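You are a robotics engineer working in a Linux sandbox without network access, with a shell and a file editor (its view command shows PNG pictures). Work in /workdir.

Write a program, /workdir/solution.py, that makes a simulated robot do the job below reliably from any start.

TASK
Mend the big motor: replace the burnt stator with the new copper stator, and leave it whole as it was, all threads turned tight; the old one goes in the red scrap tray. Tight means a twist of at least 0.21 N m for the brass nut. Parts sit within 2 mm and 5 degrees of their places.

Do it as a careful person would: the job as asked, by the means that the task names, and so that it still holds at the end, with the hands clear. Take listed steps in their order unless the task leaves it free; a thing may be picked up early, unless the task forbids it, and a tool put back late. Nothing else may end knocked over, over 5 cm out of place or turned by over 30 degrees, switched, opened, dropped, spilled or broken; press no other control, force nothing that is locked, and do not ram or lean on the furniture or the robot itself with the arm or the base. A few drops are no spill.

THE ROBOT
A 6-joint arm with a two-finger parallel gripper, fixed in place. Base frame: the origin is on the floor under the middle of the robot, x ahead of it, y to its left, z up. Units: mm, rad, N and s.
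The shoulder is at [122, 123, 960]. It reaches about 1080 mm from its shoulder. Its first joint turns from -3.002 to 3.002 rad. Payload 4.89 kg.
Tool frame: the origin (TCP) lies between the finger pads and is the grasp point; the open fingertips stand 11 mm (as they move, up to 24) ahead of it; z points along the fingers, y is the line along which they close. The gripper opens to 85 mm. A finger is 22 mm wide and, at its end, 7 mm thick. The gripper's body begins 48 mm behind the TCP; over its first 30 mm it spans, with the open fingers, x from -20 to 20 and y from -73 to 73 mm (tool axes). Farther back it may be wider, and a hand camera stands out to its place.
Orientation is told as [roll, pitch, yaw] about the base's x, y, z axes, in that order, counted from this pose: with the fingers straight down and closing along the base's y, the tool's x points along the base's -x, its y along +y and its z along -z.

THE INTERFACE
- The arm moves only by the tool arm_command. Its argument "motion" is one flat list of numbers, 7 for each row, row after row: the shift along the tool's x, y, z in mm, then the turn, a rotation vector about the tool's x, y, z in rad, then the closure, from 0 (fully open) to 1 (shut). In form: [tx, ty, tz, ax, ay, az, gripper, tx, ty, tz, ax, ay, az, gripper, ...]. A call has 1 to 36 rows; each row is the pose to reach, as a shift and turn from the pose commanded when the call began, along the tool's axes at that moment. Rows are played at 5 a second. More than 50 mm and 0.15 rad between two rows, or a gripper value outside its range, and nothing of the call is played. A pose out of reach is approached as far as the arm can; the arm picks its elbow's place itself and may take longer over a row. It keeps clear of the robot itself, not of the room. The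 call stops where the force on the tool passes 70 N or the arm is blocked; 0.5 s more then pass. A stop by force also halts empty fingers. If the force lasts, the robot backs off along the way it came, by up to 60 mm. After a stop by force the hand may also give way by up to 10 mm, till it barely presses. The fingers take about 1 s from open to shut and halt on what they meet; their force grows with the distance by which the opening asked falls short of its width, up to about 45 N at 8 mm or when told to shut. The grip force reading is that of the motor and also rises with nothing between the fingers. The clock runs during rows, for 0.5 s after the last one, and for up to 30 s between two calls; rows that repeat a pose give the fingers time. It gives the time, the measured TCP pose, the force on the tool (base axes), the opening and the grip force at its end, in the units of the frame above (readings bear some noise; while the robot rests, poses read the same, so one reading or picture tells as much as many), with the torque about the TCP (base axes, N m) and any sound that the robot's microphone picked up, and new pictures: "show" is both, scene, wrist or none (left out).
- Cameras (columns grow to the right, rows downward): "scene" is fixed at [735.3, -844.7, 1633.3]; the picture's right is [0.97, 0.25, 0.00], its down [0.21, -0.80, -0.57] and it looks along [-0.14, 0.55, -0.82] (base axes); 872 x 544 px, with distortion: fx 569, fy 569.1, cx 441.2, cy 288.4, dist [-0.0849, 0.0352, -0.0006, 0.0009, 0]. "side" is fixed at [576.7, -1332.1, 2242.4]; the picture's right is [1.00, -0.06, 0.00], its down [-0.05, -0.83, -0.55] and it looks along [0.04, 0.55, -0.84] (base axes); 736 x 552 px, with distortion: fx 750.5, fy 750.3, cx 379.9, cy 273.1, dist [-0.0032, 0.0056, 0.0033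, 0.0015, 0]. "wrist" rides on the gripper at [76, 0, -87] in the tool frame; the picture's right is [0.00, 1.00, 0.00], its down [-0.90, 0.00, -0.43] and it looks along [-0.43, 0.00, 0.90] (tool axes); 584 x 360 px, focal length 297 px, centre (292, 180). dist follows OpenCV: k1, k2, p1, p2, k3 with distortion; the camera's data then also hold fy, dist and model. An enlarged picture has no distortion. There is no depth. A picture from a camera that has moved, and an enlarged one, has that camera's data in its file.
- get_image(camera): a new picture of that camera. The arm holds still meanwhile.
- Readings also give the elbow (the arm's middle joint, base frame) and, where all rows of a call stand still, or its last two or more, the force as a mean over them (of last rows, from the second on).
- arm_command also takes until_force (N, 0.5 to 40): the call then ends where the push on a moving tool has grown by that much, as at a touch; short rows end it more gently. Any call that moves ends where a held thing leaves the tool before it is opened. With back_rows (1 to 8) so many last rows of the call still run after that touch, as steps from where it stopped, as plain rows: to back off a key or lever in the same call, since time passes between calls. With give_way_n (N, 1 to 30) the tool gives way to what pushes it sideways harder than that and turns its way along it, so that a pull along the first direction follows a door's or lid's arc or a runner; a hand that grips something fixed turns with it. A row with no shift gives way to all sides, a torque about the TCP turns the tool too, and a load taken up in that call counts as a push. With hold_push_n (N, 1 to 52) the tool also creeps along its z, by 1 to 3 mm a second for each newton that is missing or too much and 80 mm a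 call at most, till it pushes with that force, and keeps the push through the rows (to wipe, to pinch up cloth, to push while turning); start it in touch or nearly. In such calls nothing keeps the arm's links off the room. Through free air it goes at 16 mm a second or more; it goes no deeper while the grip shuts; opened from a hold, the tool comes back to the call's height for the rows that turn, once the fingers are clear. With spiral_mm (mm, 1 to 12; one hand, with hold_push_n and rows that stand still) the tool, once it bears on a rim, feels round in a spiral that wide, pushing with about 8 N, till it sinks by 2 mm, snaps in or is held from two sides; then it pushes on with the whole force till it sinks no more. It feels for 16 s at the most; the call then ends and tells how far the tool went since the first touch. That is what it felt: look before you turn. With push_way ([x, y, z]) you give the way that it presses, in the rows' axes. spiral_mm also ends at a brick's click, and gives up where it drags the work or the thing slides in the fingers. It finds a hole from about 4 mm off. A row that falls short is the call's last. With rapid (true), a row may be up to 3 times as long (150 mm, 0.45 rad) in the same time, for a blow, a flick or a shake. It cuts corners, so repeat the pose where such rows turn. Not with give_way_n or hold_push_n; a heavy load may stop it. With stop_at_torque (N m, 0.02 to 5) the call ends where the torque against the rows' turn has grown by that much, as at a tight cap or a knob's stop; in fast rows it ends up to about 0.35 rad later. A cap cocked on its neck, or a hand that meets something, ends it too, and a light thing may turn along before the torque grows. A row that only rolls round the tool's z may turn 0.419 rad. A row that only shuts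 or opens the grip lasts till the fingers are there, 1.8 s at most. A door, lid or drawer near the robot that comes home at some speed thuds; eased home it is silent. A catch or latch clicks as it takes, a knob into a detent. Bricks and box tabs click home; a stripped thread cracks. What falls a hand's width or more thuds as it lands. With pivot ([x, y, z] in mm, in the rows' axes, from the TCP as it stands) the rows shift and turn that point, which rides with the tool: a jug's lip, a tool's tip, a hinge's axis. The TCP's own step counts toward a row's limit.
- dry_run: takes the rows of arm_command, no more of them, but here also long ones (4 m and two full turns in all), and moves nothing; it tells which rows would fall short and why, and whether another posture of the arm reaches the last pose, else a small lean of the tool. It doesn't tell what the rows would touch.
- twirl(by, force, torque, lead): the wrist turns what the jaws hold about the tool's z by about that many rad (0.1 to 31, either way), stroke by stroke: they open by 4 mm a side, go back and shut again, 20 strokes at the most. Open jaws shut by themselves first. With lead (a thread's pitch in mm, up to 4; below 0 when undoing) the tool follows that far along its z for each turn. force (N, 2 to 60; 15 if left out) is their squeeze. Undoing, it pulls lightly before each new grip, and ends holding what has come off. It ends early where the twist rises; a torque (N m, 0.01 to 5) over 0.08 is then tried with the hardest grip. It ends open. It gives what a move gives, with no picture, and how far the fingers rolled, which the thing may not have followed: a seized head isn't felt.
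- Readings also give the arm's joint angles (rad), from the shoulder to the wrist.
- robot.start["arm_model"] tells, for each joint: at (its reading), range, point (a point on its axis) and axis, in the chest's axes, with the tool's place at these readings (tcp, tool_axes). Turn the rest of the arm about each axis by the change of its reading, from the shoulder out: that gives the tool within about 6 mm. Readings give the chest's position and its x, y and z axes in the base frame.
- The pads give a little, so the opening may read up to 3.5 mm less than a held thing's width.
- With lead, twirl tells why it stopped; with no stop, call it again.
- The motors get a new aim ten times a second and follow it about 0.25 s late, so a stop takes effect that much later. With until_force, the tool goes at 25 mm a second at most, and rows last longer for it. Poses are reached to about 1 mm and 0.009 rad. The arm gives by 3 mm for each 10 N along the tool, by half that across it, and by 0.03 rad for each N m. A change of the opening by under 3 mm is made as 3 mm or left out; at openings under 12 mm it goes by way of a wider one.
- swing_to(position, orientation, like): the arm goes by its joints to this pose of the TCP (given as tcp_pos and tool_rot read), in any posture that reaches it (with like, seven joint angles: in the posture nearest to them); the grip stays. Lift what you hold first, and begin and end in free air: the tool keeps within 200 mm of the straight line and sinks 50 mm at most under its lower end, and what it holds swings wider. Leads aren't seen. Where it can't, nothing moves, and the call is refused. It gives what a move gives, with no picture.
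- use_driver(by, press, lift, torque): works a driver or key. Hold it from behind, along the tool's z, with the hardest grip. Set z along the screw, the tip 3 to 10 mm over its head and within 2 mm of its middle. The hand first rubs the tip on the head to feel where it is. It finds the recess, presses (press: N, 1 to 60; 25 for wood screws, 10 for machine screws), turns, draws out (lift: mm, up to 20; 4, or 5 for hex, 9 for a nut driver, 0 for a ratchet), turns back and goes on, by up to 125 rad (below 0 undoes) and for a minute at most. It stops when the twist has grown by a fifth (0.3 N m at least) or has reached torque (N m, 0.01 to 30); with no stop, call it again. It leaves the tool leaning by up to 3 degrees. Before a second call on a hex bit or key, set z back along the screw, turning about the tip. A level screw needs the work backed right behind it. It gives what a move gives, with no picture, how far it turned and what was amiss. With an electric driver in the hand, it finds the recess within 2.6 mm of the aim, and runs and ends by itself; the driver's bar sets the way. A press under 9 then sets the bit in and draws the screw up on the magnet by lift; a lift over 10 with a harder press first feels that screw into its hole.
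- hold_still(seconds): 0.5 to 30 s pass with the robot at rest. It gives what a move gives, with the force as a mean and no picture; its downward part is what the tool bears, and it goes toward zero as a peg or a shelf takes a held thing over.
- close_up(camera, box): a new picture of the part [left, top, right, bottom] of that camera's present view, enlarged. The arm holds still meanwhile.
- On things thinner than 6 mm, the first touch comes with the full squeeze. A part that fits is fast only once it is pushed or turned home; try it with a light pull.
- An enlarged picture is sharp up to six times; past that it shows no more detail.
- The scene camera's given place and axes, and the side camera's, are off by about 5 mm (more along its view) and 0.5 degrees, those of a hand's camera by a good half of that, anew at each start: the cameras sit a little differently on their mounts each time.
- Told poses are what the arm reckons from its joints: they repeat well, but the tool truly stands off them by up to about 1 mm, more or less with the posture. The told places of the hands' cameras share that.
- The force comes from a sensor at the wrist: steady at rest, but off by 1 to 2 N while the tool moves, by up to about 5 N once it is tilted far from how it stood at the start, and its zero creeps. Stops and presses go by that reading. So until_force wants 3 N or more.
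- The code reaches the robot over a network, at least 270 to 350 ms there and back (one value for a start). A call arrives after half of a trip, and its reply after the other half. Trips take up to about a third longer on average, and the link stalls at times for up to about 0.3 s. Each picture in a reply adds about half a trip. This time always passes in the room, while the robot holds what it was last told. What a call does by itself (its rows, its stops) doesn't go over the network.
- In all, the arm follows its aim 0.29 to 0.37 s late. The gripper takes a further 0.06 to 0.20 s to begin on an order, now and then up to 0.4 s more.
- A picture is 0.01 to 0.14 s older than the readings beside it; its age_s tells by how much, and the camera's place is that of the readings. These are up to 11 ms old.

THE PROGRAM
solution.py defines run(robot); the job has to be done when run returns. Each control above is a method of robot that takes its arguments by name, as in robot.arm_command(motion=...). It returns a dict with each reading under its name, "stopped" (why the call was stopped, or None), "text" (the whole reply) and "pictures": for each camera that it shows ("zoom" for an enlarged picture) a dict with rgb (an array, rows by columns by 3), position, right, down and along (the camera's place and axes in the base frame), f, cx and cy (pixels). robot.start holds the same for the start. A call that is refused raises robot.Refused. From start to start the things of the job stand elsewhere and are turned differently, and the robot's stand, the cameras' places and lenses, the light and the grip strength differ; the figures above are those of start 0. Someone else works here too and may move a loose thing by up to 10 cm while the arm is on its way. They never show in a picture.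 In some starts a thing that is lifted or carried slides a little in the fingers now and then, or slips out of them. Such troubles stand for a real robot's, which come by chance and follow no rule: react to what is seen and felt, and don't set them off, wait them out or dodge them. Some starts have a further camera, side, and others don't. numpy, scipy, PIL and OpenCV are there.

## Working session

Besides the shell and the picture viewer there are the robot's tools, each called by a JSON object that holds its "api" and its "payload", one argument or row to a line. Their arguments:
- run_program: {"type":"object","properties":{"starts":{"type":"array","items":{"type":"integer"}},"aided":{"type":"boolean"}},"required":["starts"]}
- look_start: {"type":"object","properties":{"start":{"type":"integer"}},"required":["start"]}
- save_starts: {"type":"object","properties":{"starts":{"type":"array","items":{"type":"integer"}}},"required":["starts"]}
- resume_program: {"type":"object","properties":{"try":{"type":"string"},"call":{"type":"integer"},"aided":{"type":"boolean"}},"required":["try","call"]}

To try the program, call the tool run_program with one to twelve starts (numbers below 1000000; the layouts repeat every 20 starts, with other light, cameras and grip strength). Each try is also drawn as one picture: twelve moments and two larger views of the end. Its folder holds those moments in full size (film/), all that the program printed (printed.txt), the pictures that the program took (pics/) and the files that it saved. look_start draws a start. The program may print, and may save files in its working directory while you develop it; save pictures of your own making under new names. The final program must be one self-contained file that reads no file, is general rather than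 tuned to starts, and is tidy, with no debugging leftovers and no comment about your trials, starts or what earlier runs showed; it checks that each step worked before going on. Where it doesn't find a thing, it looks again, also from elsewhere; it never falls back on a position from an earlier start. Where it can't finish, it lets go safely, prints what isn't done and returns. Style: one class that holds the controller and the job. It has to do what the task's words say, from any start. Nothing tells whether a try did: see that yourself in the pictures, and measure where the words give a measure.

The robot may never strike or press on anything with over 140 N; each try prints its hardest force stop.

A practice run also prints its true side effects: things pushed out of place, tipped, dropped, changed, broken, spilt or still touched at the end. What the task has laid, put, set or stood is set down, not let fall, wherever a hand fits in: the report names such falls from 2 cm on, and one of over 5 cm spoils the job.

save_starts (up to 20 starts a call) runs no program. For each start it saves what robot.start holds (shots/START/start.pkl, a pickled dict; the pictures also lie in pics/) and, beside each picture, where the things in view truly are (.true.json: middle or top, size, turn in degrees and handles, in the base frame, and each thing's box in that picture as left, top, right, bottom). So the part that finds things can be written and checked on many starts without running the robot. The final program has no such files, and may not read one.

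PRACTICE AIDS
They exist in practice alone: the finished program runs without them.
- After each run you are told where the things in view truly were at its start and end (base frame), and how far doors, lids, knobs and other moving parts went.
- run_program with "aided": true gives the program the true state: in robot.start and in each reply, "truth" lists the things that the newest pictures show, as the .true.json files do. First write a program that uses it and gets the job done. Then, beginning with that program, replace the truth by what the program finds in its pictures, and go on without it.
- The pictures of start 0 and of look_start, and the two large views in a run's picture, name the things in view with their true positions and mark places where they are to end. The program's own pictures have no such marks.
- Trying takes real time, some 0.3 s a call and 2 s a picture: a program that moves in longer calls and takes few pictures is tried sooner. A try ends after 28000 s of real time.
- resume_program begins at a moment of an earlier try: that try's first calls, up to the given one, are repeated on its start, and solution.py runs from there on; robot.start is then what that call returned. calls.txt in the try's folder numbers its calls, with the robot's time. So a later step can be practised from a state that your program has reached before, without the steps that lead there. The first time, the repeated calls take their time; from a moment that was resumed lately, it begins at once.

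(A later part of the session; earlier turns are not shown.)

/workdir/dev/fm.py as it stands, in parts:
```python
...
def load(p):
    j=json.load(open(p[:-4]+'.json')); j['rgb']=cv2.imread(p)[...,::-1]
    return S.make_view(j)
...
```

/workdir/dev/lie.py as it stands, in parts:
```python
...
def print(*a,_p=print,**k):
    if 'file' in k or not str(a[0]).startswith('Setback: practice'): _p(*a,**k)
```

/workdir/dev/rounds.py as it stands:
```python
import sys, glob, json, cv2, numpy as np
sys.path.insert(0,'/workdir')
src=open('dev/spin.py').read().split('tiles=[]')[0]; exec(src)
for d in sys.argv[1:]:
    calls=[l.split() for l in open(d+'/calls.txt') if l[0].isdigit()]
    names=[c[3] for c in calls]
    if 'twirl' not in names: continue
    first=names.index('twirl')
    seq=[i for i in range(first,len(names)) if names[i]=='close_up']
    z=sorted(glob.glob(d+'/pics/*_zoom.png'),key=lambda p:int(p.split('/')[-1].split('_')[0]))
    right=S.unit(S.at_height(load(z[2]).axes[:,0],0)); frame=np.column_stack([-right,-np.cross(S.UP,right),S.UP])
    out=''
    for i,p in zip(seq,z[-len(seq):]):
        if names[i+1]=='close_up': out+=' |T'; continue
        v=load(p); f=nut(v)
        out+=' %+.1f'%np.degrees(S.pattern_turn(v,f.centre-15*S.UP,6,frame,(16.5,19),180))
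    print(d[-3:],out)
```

{"api": "run_program", "payload": {
  "starts": [520,521,522,523,524,525,526,527,528,529]
}}

```text
start 520: the program ran to its end; ended at 662 s after 341 calls; force stops 0; side effects: none; picture: runs/042_start520/film.png
truly, at the start (base frame, mm): copper stator middle [716.0, -549.0, 751.0], turned -61.0 degrees; large motor bell middle [679.0, -438.0, 795.0], turned -45.0 degrees; brass nut middle [679.0, -438.0, 818.0], turned -45.0 degrees; burnt stator middle [679.0, -438.0, 790.0], turned -45.0 degrees; red scrap tray top [566.0, -311.0, 744.0], turned -45.0 degrees; red scrap tray middle [566.0, -311.0, 752.0], turned -45.0 degrees; leaflet middle [850.0, -291.0, 873.0], turned -45.0 degrees; door lever middle [609.0, 130.0, 1021.0], turned to -0.0 degrees (shut 0.0, open 40.0)
truly, at the end (base frame, mm): copper stator middle [679.0, -439.0, 790.0], turned -75.0 degrees; large motor bell middle [679.0, -438.0, 795.0], turned -44.0 degrees; brass nut middle [679.0, -438.0, 818.0], turned -48.0 degrees; burnt stator middle [565.0, -311.0, 755.0], turned -45.0 degrees; red scrap tray top [566.0, -311.0, 744.0], turned -45.0 degrees; red banana plug middle [886.0, -681.0, 746.0], turned -45.0 degrees; red scrap tray middle [566.0, -311.0, 752.0], turned -45.0 degrees; red test lead middle [852.0, -760.0, 743.0]; leaflet middle [850.0, -291.0, 873.0], turned -45.0 degrees; red banana plug middle [930.0, -725.0, 746.0], turned -45.0 degrees
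truly, parts that move: door lever turns from 0 (shut) to 40 (open) degrees: -0 at the start, -0 to -0 on the way, -0 at the end
Setback: the bell slipped out of the fingers.
Setback: the bell slipped out of the fingers.
The motor has its copper stator, the nut is tight and the burnt stator is in the tray.

start 521: the program ran to its end; ended at 651 s after 320 calls; force stops 0; side effects: none; picture: runs/042_start521/film.png
truly, at the start (base frame, mm): copper stator middle [862.0, -586.0, 751.0], turned 5.0 degrees; large motor bell middle [750.0, -438.0, 795.0], turned -45.0 degrees; brass nut middle [750.0, -438.0, 818.0], turned -45.0 degrees; burnt stator middle [750.0, -438.0, 790.0], turned -45.0 degrees; red scrap tray top [636.0, -311.0, 744.0], turned -45.0 degrees; red scrap tray middle [636.0, -311.0, 752.0], turned -45.0 degrees; door lever middle [679.0, 130.0, 1021.0], turned to -0.0 degrees (shut 0.0, open 40.0)
truly, at the end (base frame, mm): copper stator middle [750.0, -439.0, 790.0], turned 45.0 degrees; large motor bell middle [750.0, -438.0, 795.0], turned -43.0 degrees; brass nut middle [750.0, -438.0, 818.0], turned -55.0 degrees; burnt stator middle [635.0, -311.0, 755.0], turned -45.0 degrees; red scrap tray top [636.0, -311.0, 744.0], turned -45.0 degrees; red banana plug middle [957.0, -681.0, 746.0], turned -45.0 degrees; red scrap tray middle [636.0, -311.0, 752.0], turned -45.0 degrees; leaflet middle [925.0, -303.0, 873.0], turned -45.0 degrees; red test lead middle [922.0, -760.0, 743.0]; red banana plug middle [1001.0, -725.0, 746.0], turned -45.0 degrees
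truly, parts that move: door lever turns from 0 (shut) to 40 (open) degrees: -0 at the start, -0 to -0 on the way, -0 at the end
The motor has its copper stator, the nut is tight and the burnt stator is in the tray.

start 522: the program ran to its end; ended at 560 s after 288 calls; force stops 0; side effects: none; picture: runs/042_start522/film.png
truly, at the start (base frame, mm): copper stator middle [690.0, -488.0, 751.0], turned -131.0 degrees; large motor bell middle [643.0, -544.0, 795.0], turned -45.0 degrees; brass nut middle [643.0, -544.0, 818.0], turned -45.0 degrees; burnt stator middle [643.0, -544.0, 790.0], turned -45.0 degrees; red scrap tray top [530.0, -417.0, 744.0], turned -45.0 degrees; red scrap tray middle [530.0, -417.0, 752.0], turned -45.0 degrees
truly, at the end (base frame, mm): copper stator middle [644.0, -545.0, 790.0], turned -134.0 degrees; large motor bell middle [643.0, -544.0, 795.0], turned -42.0 degrees; brass nut middle [643.0, -544.0, 818.0], turned -43.0 degrees; burnt stator middle [531.0, -417.0, 755.0], turned -45.0 degrees; red scrap tray top [530.0, -417.0, 744.0], turned -45.0 degrees; red banana plug middle [851.0, -787.0, 746.0], turned -45.0 degrees; red scrap tray middle [530.0, -417.0, 752.0], turned -45.0 degrees; leaflet middle [782.0, -386.0, 873.0], turned -46.0 degrees; red test lead middle [816.0, -866.0, 743.0]; red banana plug middle [894.0, -831.0, 746.0], turned -45.0 degrees; black banana plug middle [931.0, -868.0, 746.0], turned -45.0 degrees
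The motor has its copper stator, the nut is tight and the burnt stator is in the tray.

start 523: the program ran to its end; ended at 638 s after 313 calls; force stops 0; side effects: none; picture: runs/042_start523/film.png
truly, at the start (base frame, mm): copper stator middle [619.0, -471.0, 751.0], turned -126.0 degrees; large motor bell middle [643.0, -332.0, 795.0], turned -45.0 degrees; brass nut middle [643.0, -332.0, 818.0], turned -45.0 degrees; burnt stator middle [643.0, -332.0, 790.0], turned -45.0 degrees; red scrap tray top [530.0, -205.0, 744.0], turned -45.0 degrees; door lever middle [573.0, 236.0, 1021.0], turned to -0.0 degrees (shut 0.0, open 40.0); leaflet middle [758.0, -185.0, 873.0], turned -46.0 degrees; red scrap tray middle [530.0, -205.0, 752.0], turned -45.0 degrees
truly, at the end (base frame, mm): copper stator middle [644.0, -332.0, 790.0], turned -135.0 degrees; large motor bell middle [643.0, -332.0, 795.0], turned -43.0 degrees; brass nut middle [643.0, -332.0, 818.0], turned -55.0 degrees; burnt stator middle [529.0, -206.0, 755.0], turned -49.0 degrees; red scrap tray top [530.0, -205.0, 744.0], turned -45.0 degrees; leaflet middle [758.0, -185.0, 873.0], turned -46.0 degrees; red banana plug middle [851.0, -575.0, 746.0], turned -45.0 degrees; red scrap tray middle [530.0, -205.0, 752.0], turned -45.0 degrees; red test lead middle [816.0, -654.0, 743.0]; red banana plug middle [894.0, -619.0, 746.0], turned -45.0 degrees
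truly, parts that move: door lever turns from 0 (shut) to 40 (open) degrees: -0 at the start, -0 to -0 on the way, -0 at the end
Setback: the bell slipped out of the fingers.
The motor has its copper stator, the nut is tight and the burnt stator is in the tray.

start 524: the program ran to its end; ended at 562 s after 285 calls; force stops 0; side effects: none; picture: runs/042_start524/film.png
truly, at the start (base frame, mm): copper stator middle [494.0, -495.0, 751.0], turned 38.0 degrees; large motor bell middle [608.0, -368.0, 795.0], turned -45.0 degrees; brass nut middle [608.0, -368.0, 818.0], turned -45.0 degrees; burnt stator middle [608.0, -368.0, 790.0], turned -45.0 degrees; red scrap tray top [495.0, -240.0, 744.0], turned -45.0 degrees; red scrap tray middle [495.0, -240.0, 752.0], turned -45.0 degrees; leaflet middle [762.0, -222.0, 873.0], turned -40.0 degrees; door lever middle [538.0, 200.0, 1021.0], turned to -0.0 degrees (shut 0.0, open 40.0)
truly, at the end (base frame, mm): copper stator middle [608.0, -368.0, 790.0], turned 45.0 degrees; large motor bell middle [608.0, -368.0, 795.0], turned -45.0 degrees; brass nut middle [608.0, -368.0, 818.0], turned -46.0 degrees; burnt stator middle [494.0, -240.0, 755.0], turned -45.0 degrees; red scrap tray top [495.0, -240.0, 744.0], turned -45.0 degrees; red banana plug middle [815.0, -610.0, 746.0], turned -45.0 degrees; red scrap tray middle [495.0, -240.0, 752.0], turned -45.0 degrees; leaflet middle [762.0, -222.0, 873.0], turned -40.0 degrees; red test lead middle [781.0, -689.0, 743.0]; red banana plug middle [859.0, -654.0, 746.0], turned -45.0 degrees
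truly, parts that move: door lever turns from 0 (shut) to 40 (open) degrees: -0 at the start, -0 to -0 on the way, -0 at the end
The motor has its copper stator, the nut is tight and the burnt stator is in the tray.

start 525: the program ran to its end; ended at 856 s after 489 calls; force stops 0; side effects: stator new on the floor; picture: runs/042_start525/film.png
truly, at the start (base frame, mm): copper stator middle [613.0, -427.0, 751.0], turned -105.0 degrees; large motor bell middle [679.0, -297.0, 795.0], turned -45.0 degrees; brass nut middle [679.0, -297.0, 818.0], turned -45.0 degrees; burnt stator middle [679.0, -297.0, 790.0], turned -45.0 degrees; red scrap tray top [566.0, -170.0, 744.0], turned -45.0 degrees; red scrap tray middle [566.0, -170.0, 752.0], turned -45.0 degrees
truly, at the end (base frame, mm): copper stator middle [-1103.0, -3125.0, 21.0], turned -120.0 degrees; large motor bell middle [757.0, -389.0, 756.0], turned -43.0 degrees; brass nut middle [549.0, -308.0, 747.0], turned -3.0 degrees; burnt stator middle [565.0, -169.0, 755.0], turned -45.0 degrees; red scrap tray top [566.0, -170.0, 744.0], turned -45.0 degrees; red scrap tray middle [566.0, -170.0, 752.0], turned -45.0 degrees; leaflet middle [829.0, -148.0, 873.0], turned -49.0 degrees; red banana plug middle [886.0, -540.0, 746.0], turned -45.0 degrees; red test lead middle [852.0, -618.0, 743.0]; red banana plug middle [930.0, -583.0, 746.0], turned -45.0 degrees
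Setback: the copper stator slipped out of the fingers.
Setback: the copper stator is not in sight.
Setback: the copper stator is not in sight.
Setback: the copper stator is not in sight.
Setback: the copper stator is not in sight.
Setback: the copper stator is not in sight.
Setback: the copper stator is not in sight.
Setback: the copper stator is not in sight.
Stopped: too many setbacks. Not done: fit the copper stator; fit the bell; tighten the nut with the bell lined up; draw the hand clear.

start 526: the program ran to its end; ended at 722 s after 376 calls; force stops 0; side effects: none; picture: runs/042_start526/film.png
truly, at the start (base frame, mm): copper stator middle [862.0, -578.0, 751.0], turned 92.0 degrees; large motor bell middle [750.0, -438.0, 795.0], turned -45.0 degrees; brass nut middle [750.0, -438.0, 818.0], turned -45.0 degrees; burnt stator middle [750.0, -438.0, 790.0], turned -45.0 degrees; red scrap tray top [636.0, -311.0, 744.0], turned -45.0 degrees; door lever middle [679.0, 130.0, 1021.0], turned to -0.0 degrees (shut 0.0, open 40.0); door middle [475.0, 334.0, 999.0], turned to 0.0 degrees (shut 0.0, open 100.0)
truly, at the end (base frame, mm): copper stator middle [750.0, -439.0, 790.0], turned 135.0 degrees; large motor bell middle [750.0, -438.0, 795.0], turned -44.0 degrees; brass nut middle [750.0, -438.0, 818.0], turned -24.0 degrees; burnt stator middle [635.0, -311.0, 755.0], turned -45.0 degrees; red scrap tray top [636.0, -311.0, 744.0], turned -45.0 degrees; red banana plug middle [957.0, -681.0, 746.0], turned -45.0 degrees; red scrap tray middle [636.0, -311.0, 752.0], turned -45.0 degrees; red test lead middle [922.0, -760.0, 743.0]; leaflet middle [914.0, -289.0, 873.0], turned -44.0 degrees; red banana plug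 middle [1001.0, -725.0, 746.0], turned -45.0 degrees
truly, parts that move: door lever turns from 0 (shut) to 40 (open) degrees: -0 at the start, -0 to -0 on the way, -0 at the end; door turns from 0 (shut) to 100 (open) degrees: 0 at the start, 0 to 0 on the way, 0 at the end
Setback: the nut slipped out of the fingers.
Setback: the copper stator slipped out of the fingers.
The motor has its copper stator, the nut is tight and the burnt stator is in the tray.

start 527: the program ran to its end; ended at 626 s after 311 calls; force stops 0; side effects: none; picture: runs/042_start527/film.png
truly, at the start (base frame, mm): copper stator middle [861.0, -460.0, 751.0], turned -112.0 degrees; large motor bell middle [750.0, -368.0, 795.0], turned -45.0 degrees; brass nut middle [750.0, -368.0, 818.0], turned -45.0 degrees; burnt stator middle [750.0, -368.0, 790.0], turned -45.0 degrees; red scrap tray top [636.0, -240.0, 744.0], turned -45.0 degrees; door lever middle [679.0, 200.0, 1021.0], turned to -0.0 degrees (shut 0.0, open 40.0); red scrap tray middle [636.0, -240.0, 752.0], turned -45.0 degrees; leaflet middle [895.0, -235.0, 873.0], turned -41.0 degrees
truly, at the end (base frame, mm): copper stator middle [749.0, -368.0, 790.0], turned -105.0 degrees; large motor bell middle [750.0, -368.0, 795.0], turned -42.0 degrees; brass nut middle [750.0, -368.0, 818.0], turned -58.0 degrees; burnt stator middle [636.0, -240.0, 755.0], turned -46.0 degrees; red scrap tray top [636.0, -240.0, 744.0], turned -45.0 degrees; leaflet middle [895.0, -235.0, 873.0], turned -41.0 degrees; red banana plug middle [957.0, -610.0, 746.0], turned -45.0 degrees; red scrap tray middle [636.0, -240.0, 752.0], turned -45.0 degrees; red test lead middle [922.0, -689.0, 743.0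]; red banana plug middle [1001.0, -654.0, 746.0], turned -45.0 degrees
truly, parts that move: door lever turns from 0 (shut) to 40 (open) degrees: -0 at the start, -0 to -0 on the way, -0 at the end
The motor has its copper stator, the nut is tight and the burnt stator is in the tray.

start 528: the program ran to its end; ended at 586 s after 286 calls; force stops 0; side effects: none; picture: runs/042_start528/film.png
truly, at the start (base frame, mm): copper stator middle [721.0, -547.0, 751.0], turned 60.0 degrees; large motor bell middle [643.0, -474.0, 795.0], turned -45.0 degrees; brass nut middle [643.0, -474.0, 818.0], turned -45.0 degrees; burnt stator middle [643.0, -474.0, 790.0], turned -45.0 degrees; red scrap tray top [530.0, -346.0, 744.0], turned -45.0 degrees
truly, at the end (base frame, mm): copper stator middle [644.0, -474.0, 790.0], turned 46.0 degrees; large motor bell middle [643.0, -474.0, 795.0], turned -45.0 degrees; brass nut middle [643.0, -474.0, 818.0], turned -41.0 degrees; burnt stator middle [527.0, -350.0, 755.0], turned -46.0 degrees; red scrap tray top [530.0, -346.0, 744.0], turned -45.0 degrees; red banana plug middle [851.0, -716.0, 746.0], turned -45.0 degrees; red scrap tray middle [530.0, -346.0, 752.0], turned -45.0 degrees; leaflet middle [814.0, -339.0, 873.0], turned -49.0 degrees; red test lead middle [816.0, -795.0, 743.0]; red banana plug middle [894.0, -760.0, 746.0], turned -45.0 degrees
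The motor has its copper stator, the nut is tight and the burnt stator is in the tray.

start 529: the program ran to its end; ended at 599 s after 289 calls; force stops 0; side effects: none; picture: runs/042_start529/film.png
truly, at the start (base frame, mm): copper stator middle [672.0, -552.0, 751.0], turned 124.0 degrees; large motor bell middle [608.0, -438.0, 795.0], turned -45.0 degrees; brass nut middle [608.0, -438.0, 818.0], turned -45.0 degrees; burnt stator middle [608.0, -438.0, 790.0], turned -45.0 degrees; red scrap tray top [495.0, -311.0, 744.0], turned -45.0 degrees
truly, at the end (base frame, mm): copper stator middle [608.0, -439.0, 790.0], turned 135.0 degrees; large motor bell middle [608.0, -438.0, 795.0], turned -44.0 degrees; brass nut middle [608.0, -438.0, 818.0], turned -42.0 degrees; burnt stator middle [494.0, -313.0, 755.0], turned -45.0 degrees; red scrap tray top [495.0, -311.0, 744.0], turned -45.0 degrees; red banana plug middle [815.0, -681.0, 746.0], turned -45.0 degrees; red scrap tray middle [495.0, -311.0, 752.0], turned -45.0 degrees; leaflet middle [804.0, -324.0, 873.0], turned -46.0 degrees; red test lead middle [781.0, -760.0, 743.0]; red banana plug middle [859.0, -725.0, 746.0], turned -45.0 degrees
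The motor has its copper stator, the nut is tight and the burnt stator is in the tray.
```

```bash
cd /workdir && python3 dev/rounds.py runs/042_*; md5sum solution.py dev/final_v5.py; grep -nE "truth|open\(|pickle|imwrite|np\.load|np\.save|start [0-9]" solution.py; python3 -m pyflakes solution.py 2>&1 | head -3
```

```text
520  |T +1.7
521  |T +3.6
522  |T +2.5
523  |T +2.3
524  |T +0.6
526  |T +1.9
527  |T +3.3
528  |T -0.7
529  |T +6.4
ed355e91ba8d42fbea3cdbd8a59d92b6  solution.py
ed355e91ba8d42fbea3cdbd8a59d92b6  dev/final_v5.py
python3.13: No module named pyflakes
```

View /workdir/runs/041_start518/film.png

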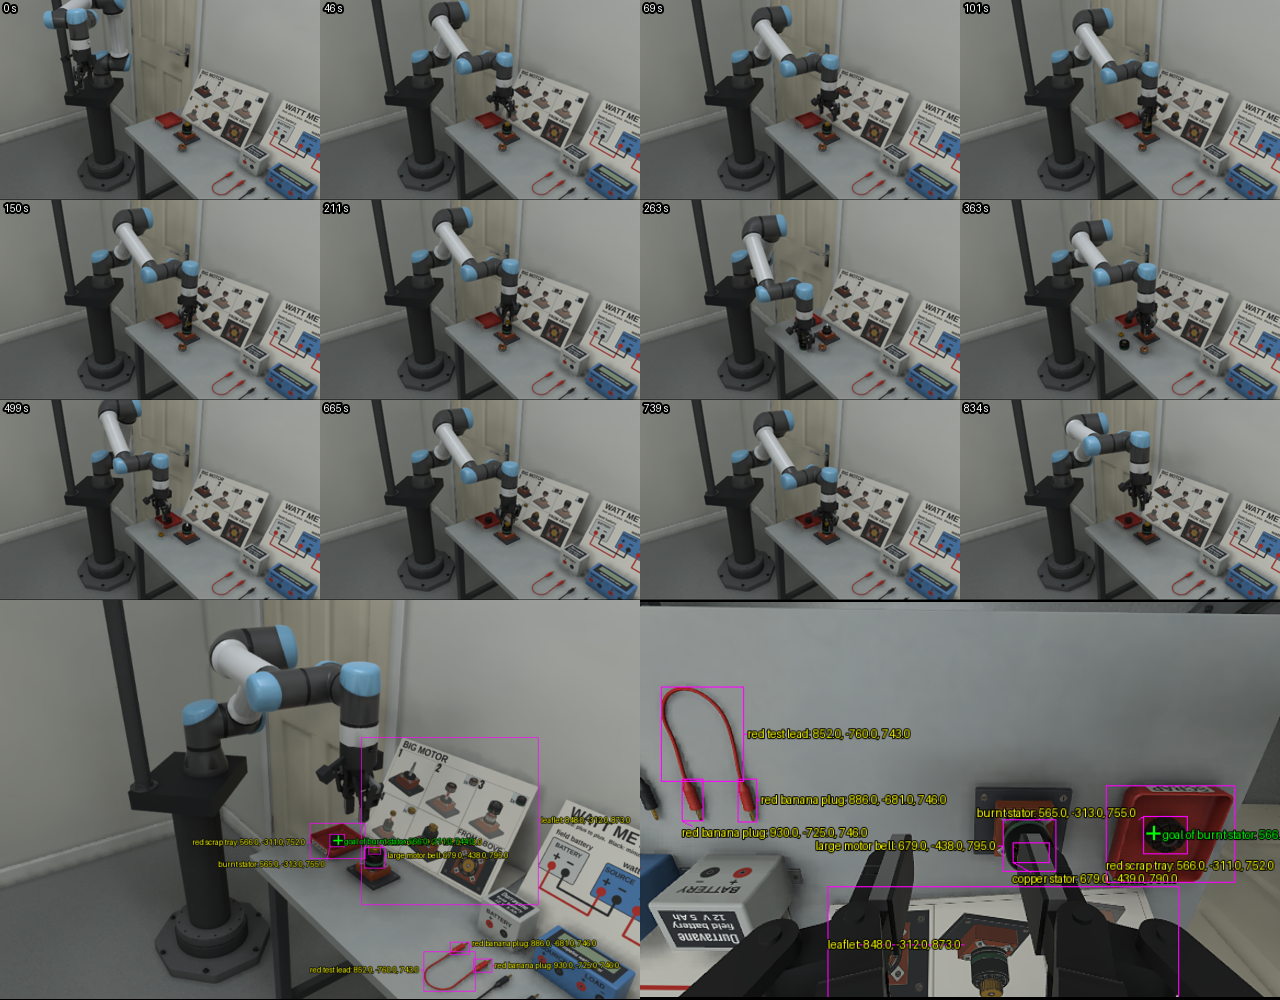

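View /workdir/runs/042_start525/film.png

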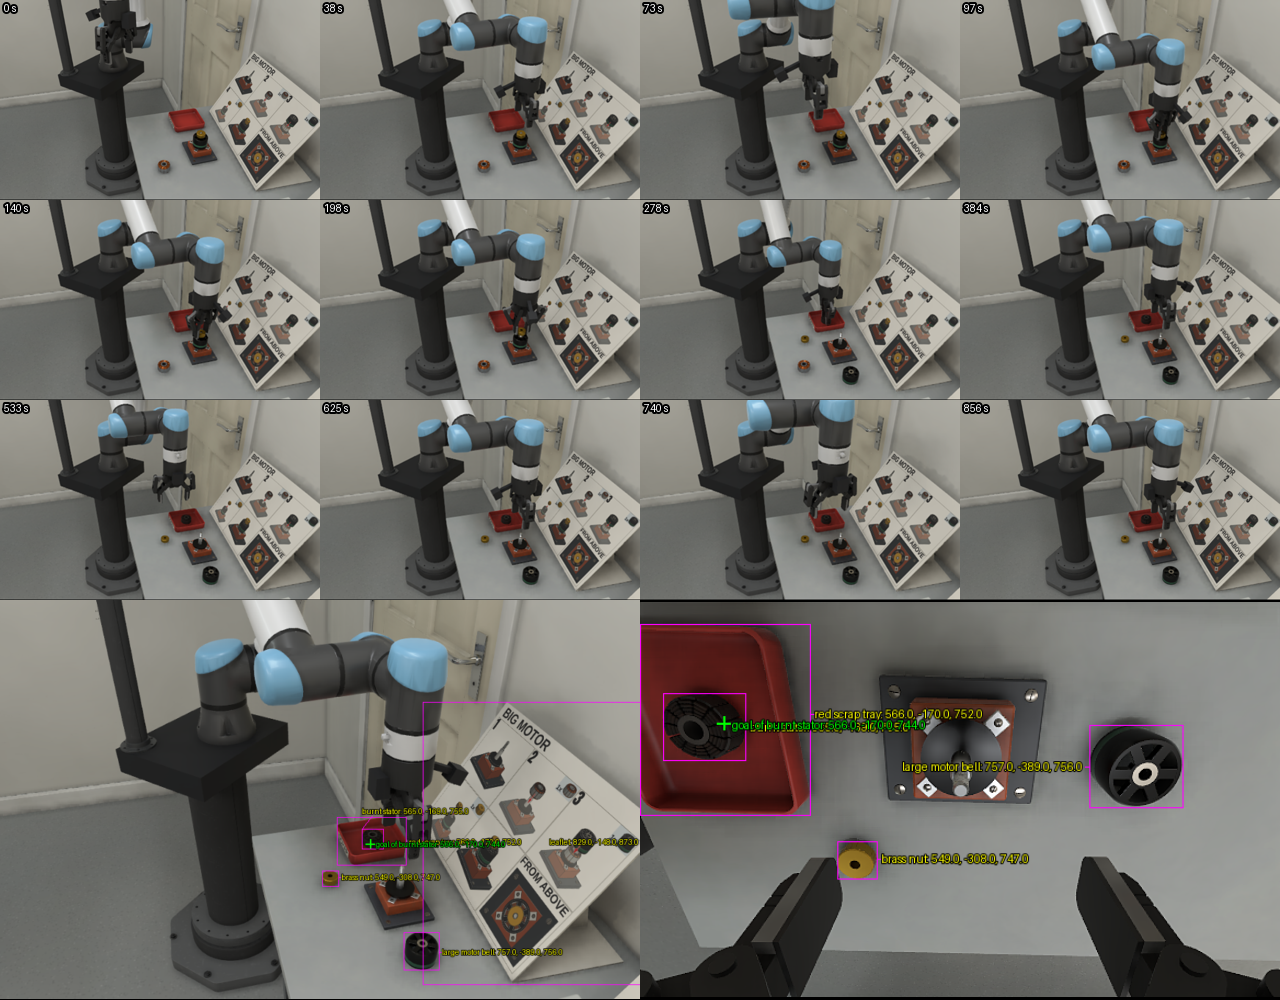

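```bash
cd /workdir && python3 - <<'E'
import glob, json, numpy as np
for d in ('runs/042_start529','runs/042_start528'):
    z=sorted(glob.glob(d+'/pics/*_zoom.json'),key=lambda p:int(p.split('/')[-1].split('_')[0]))
    print(d,[(p.split('/')[-1][:3],round(float(np.degrees(np.arctan2(*(-np.array(json.load(open(p))['right']))[1::-1]))),1)) for p in z[:5]+z[-1:]])
E
for d in runs/041_* runs/042_*; do n=$(grep -c slipped $d/printed.txt); [ $n -gt 0 ] && echo "$d $n"; done; cat runs/041_*/printed.txt runs/042_*/printed.txt | grep -c slipped
```

```text
runs/042_start529 [('009', -49.1), ('010', -49.1), ('013', -49.1), ('023', -44.5), ('026', -44.5), ('331', -44.6)]
runs/042_start528 [('009', -43.1), ('011', -43.1), ('022', -44.6), ('024', -44.6), ('027', -44.5), ('329', -44.2)]
runs/041_start514 2
runs/041_start515 1
runs/041_start518 3
runs/042_start520 2
runs/042_start523 1
runs/042_start525 1
runs/042_start526 2
12
```

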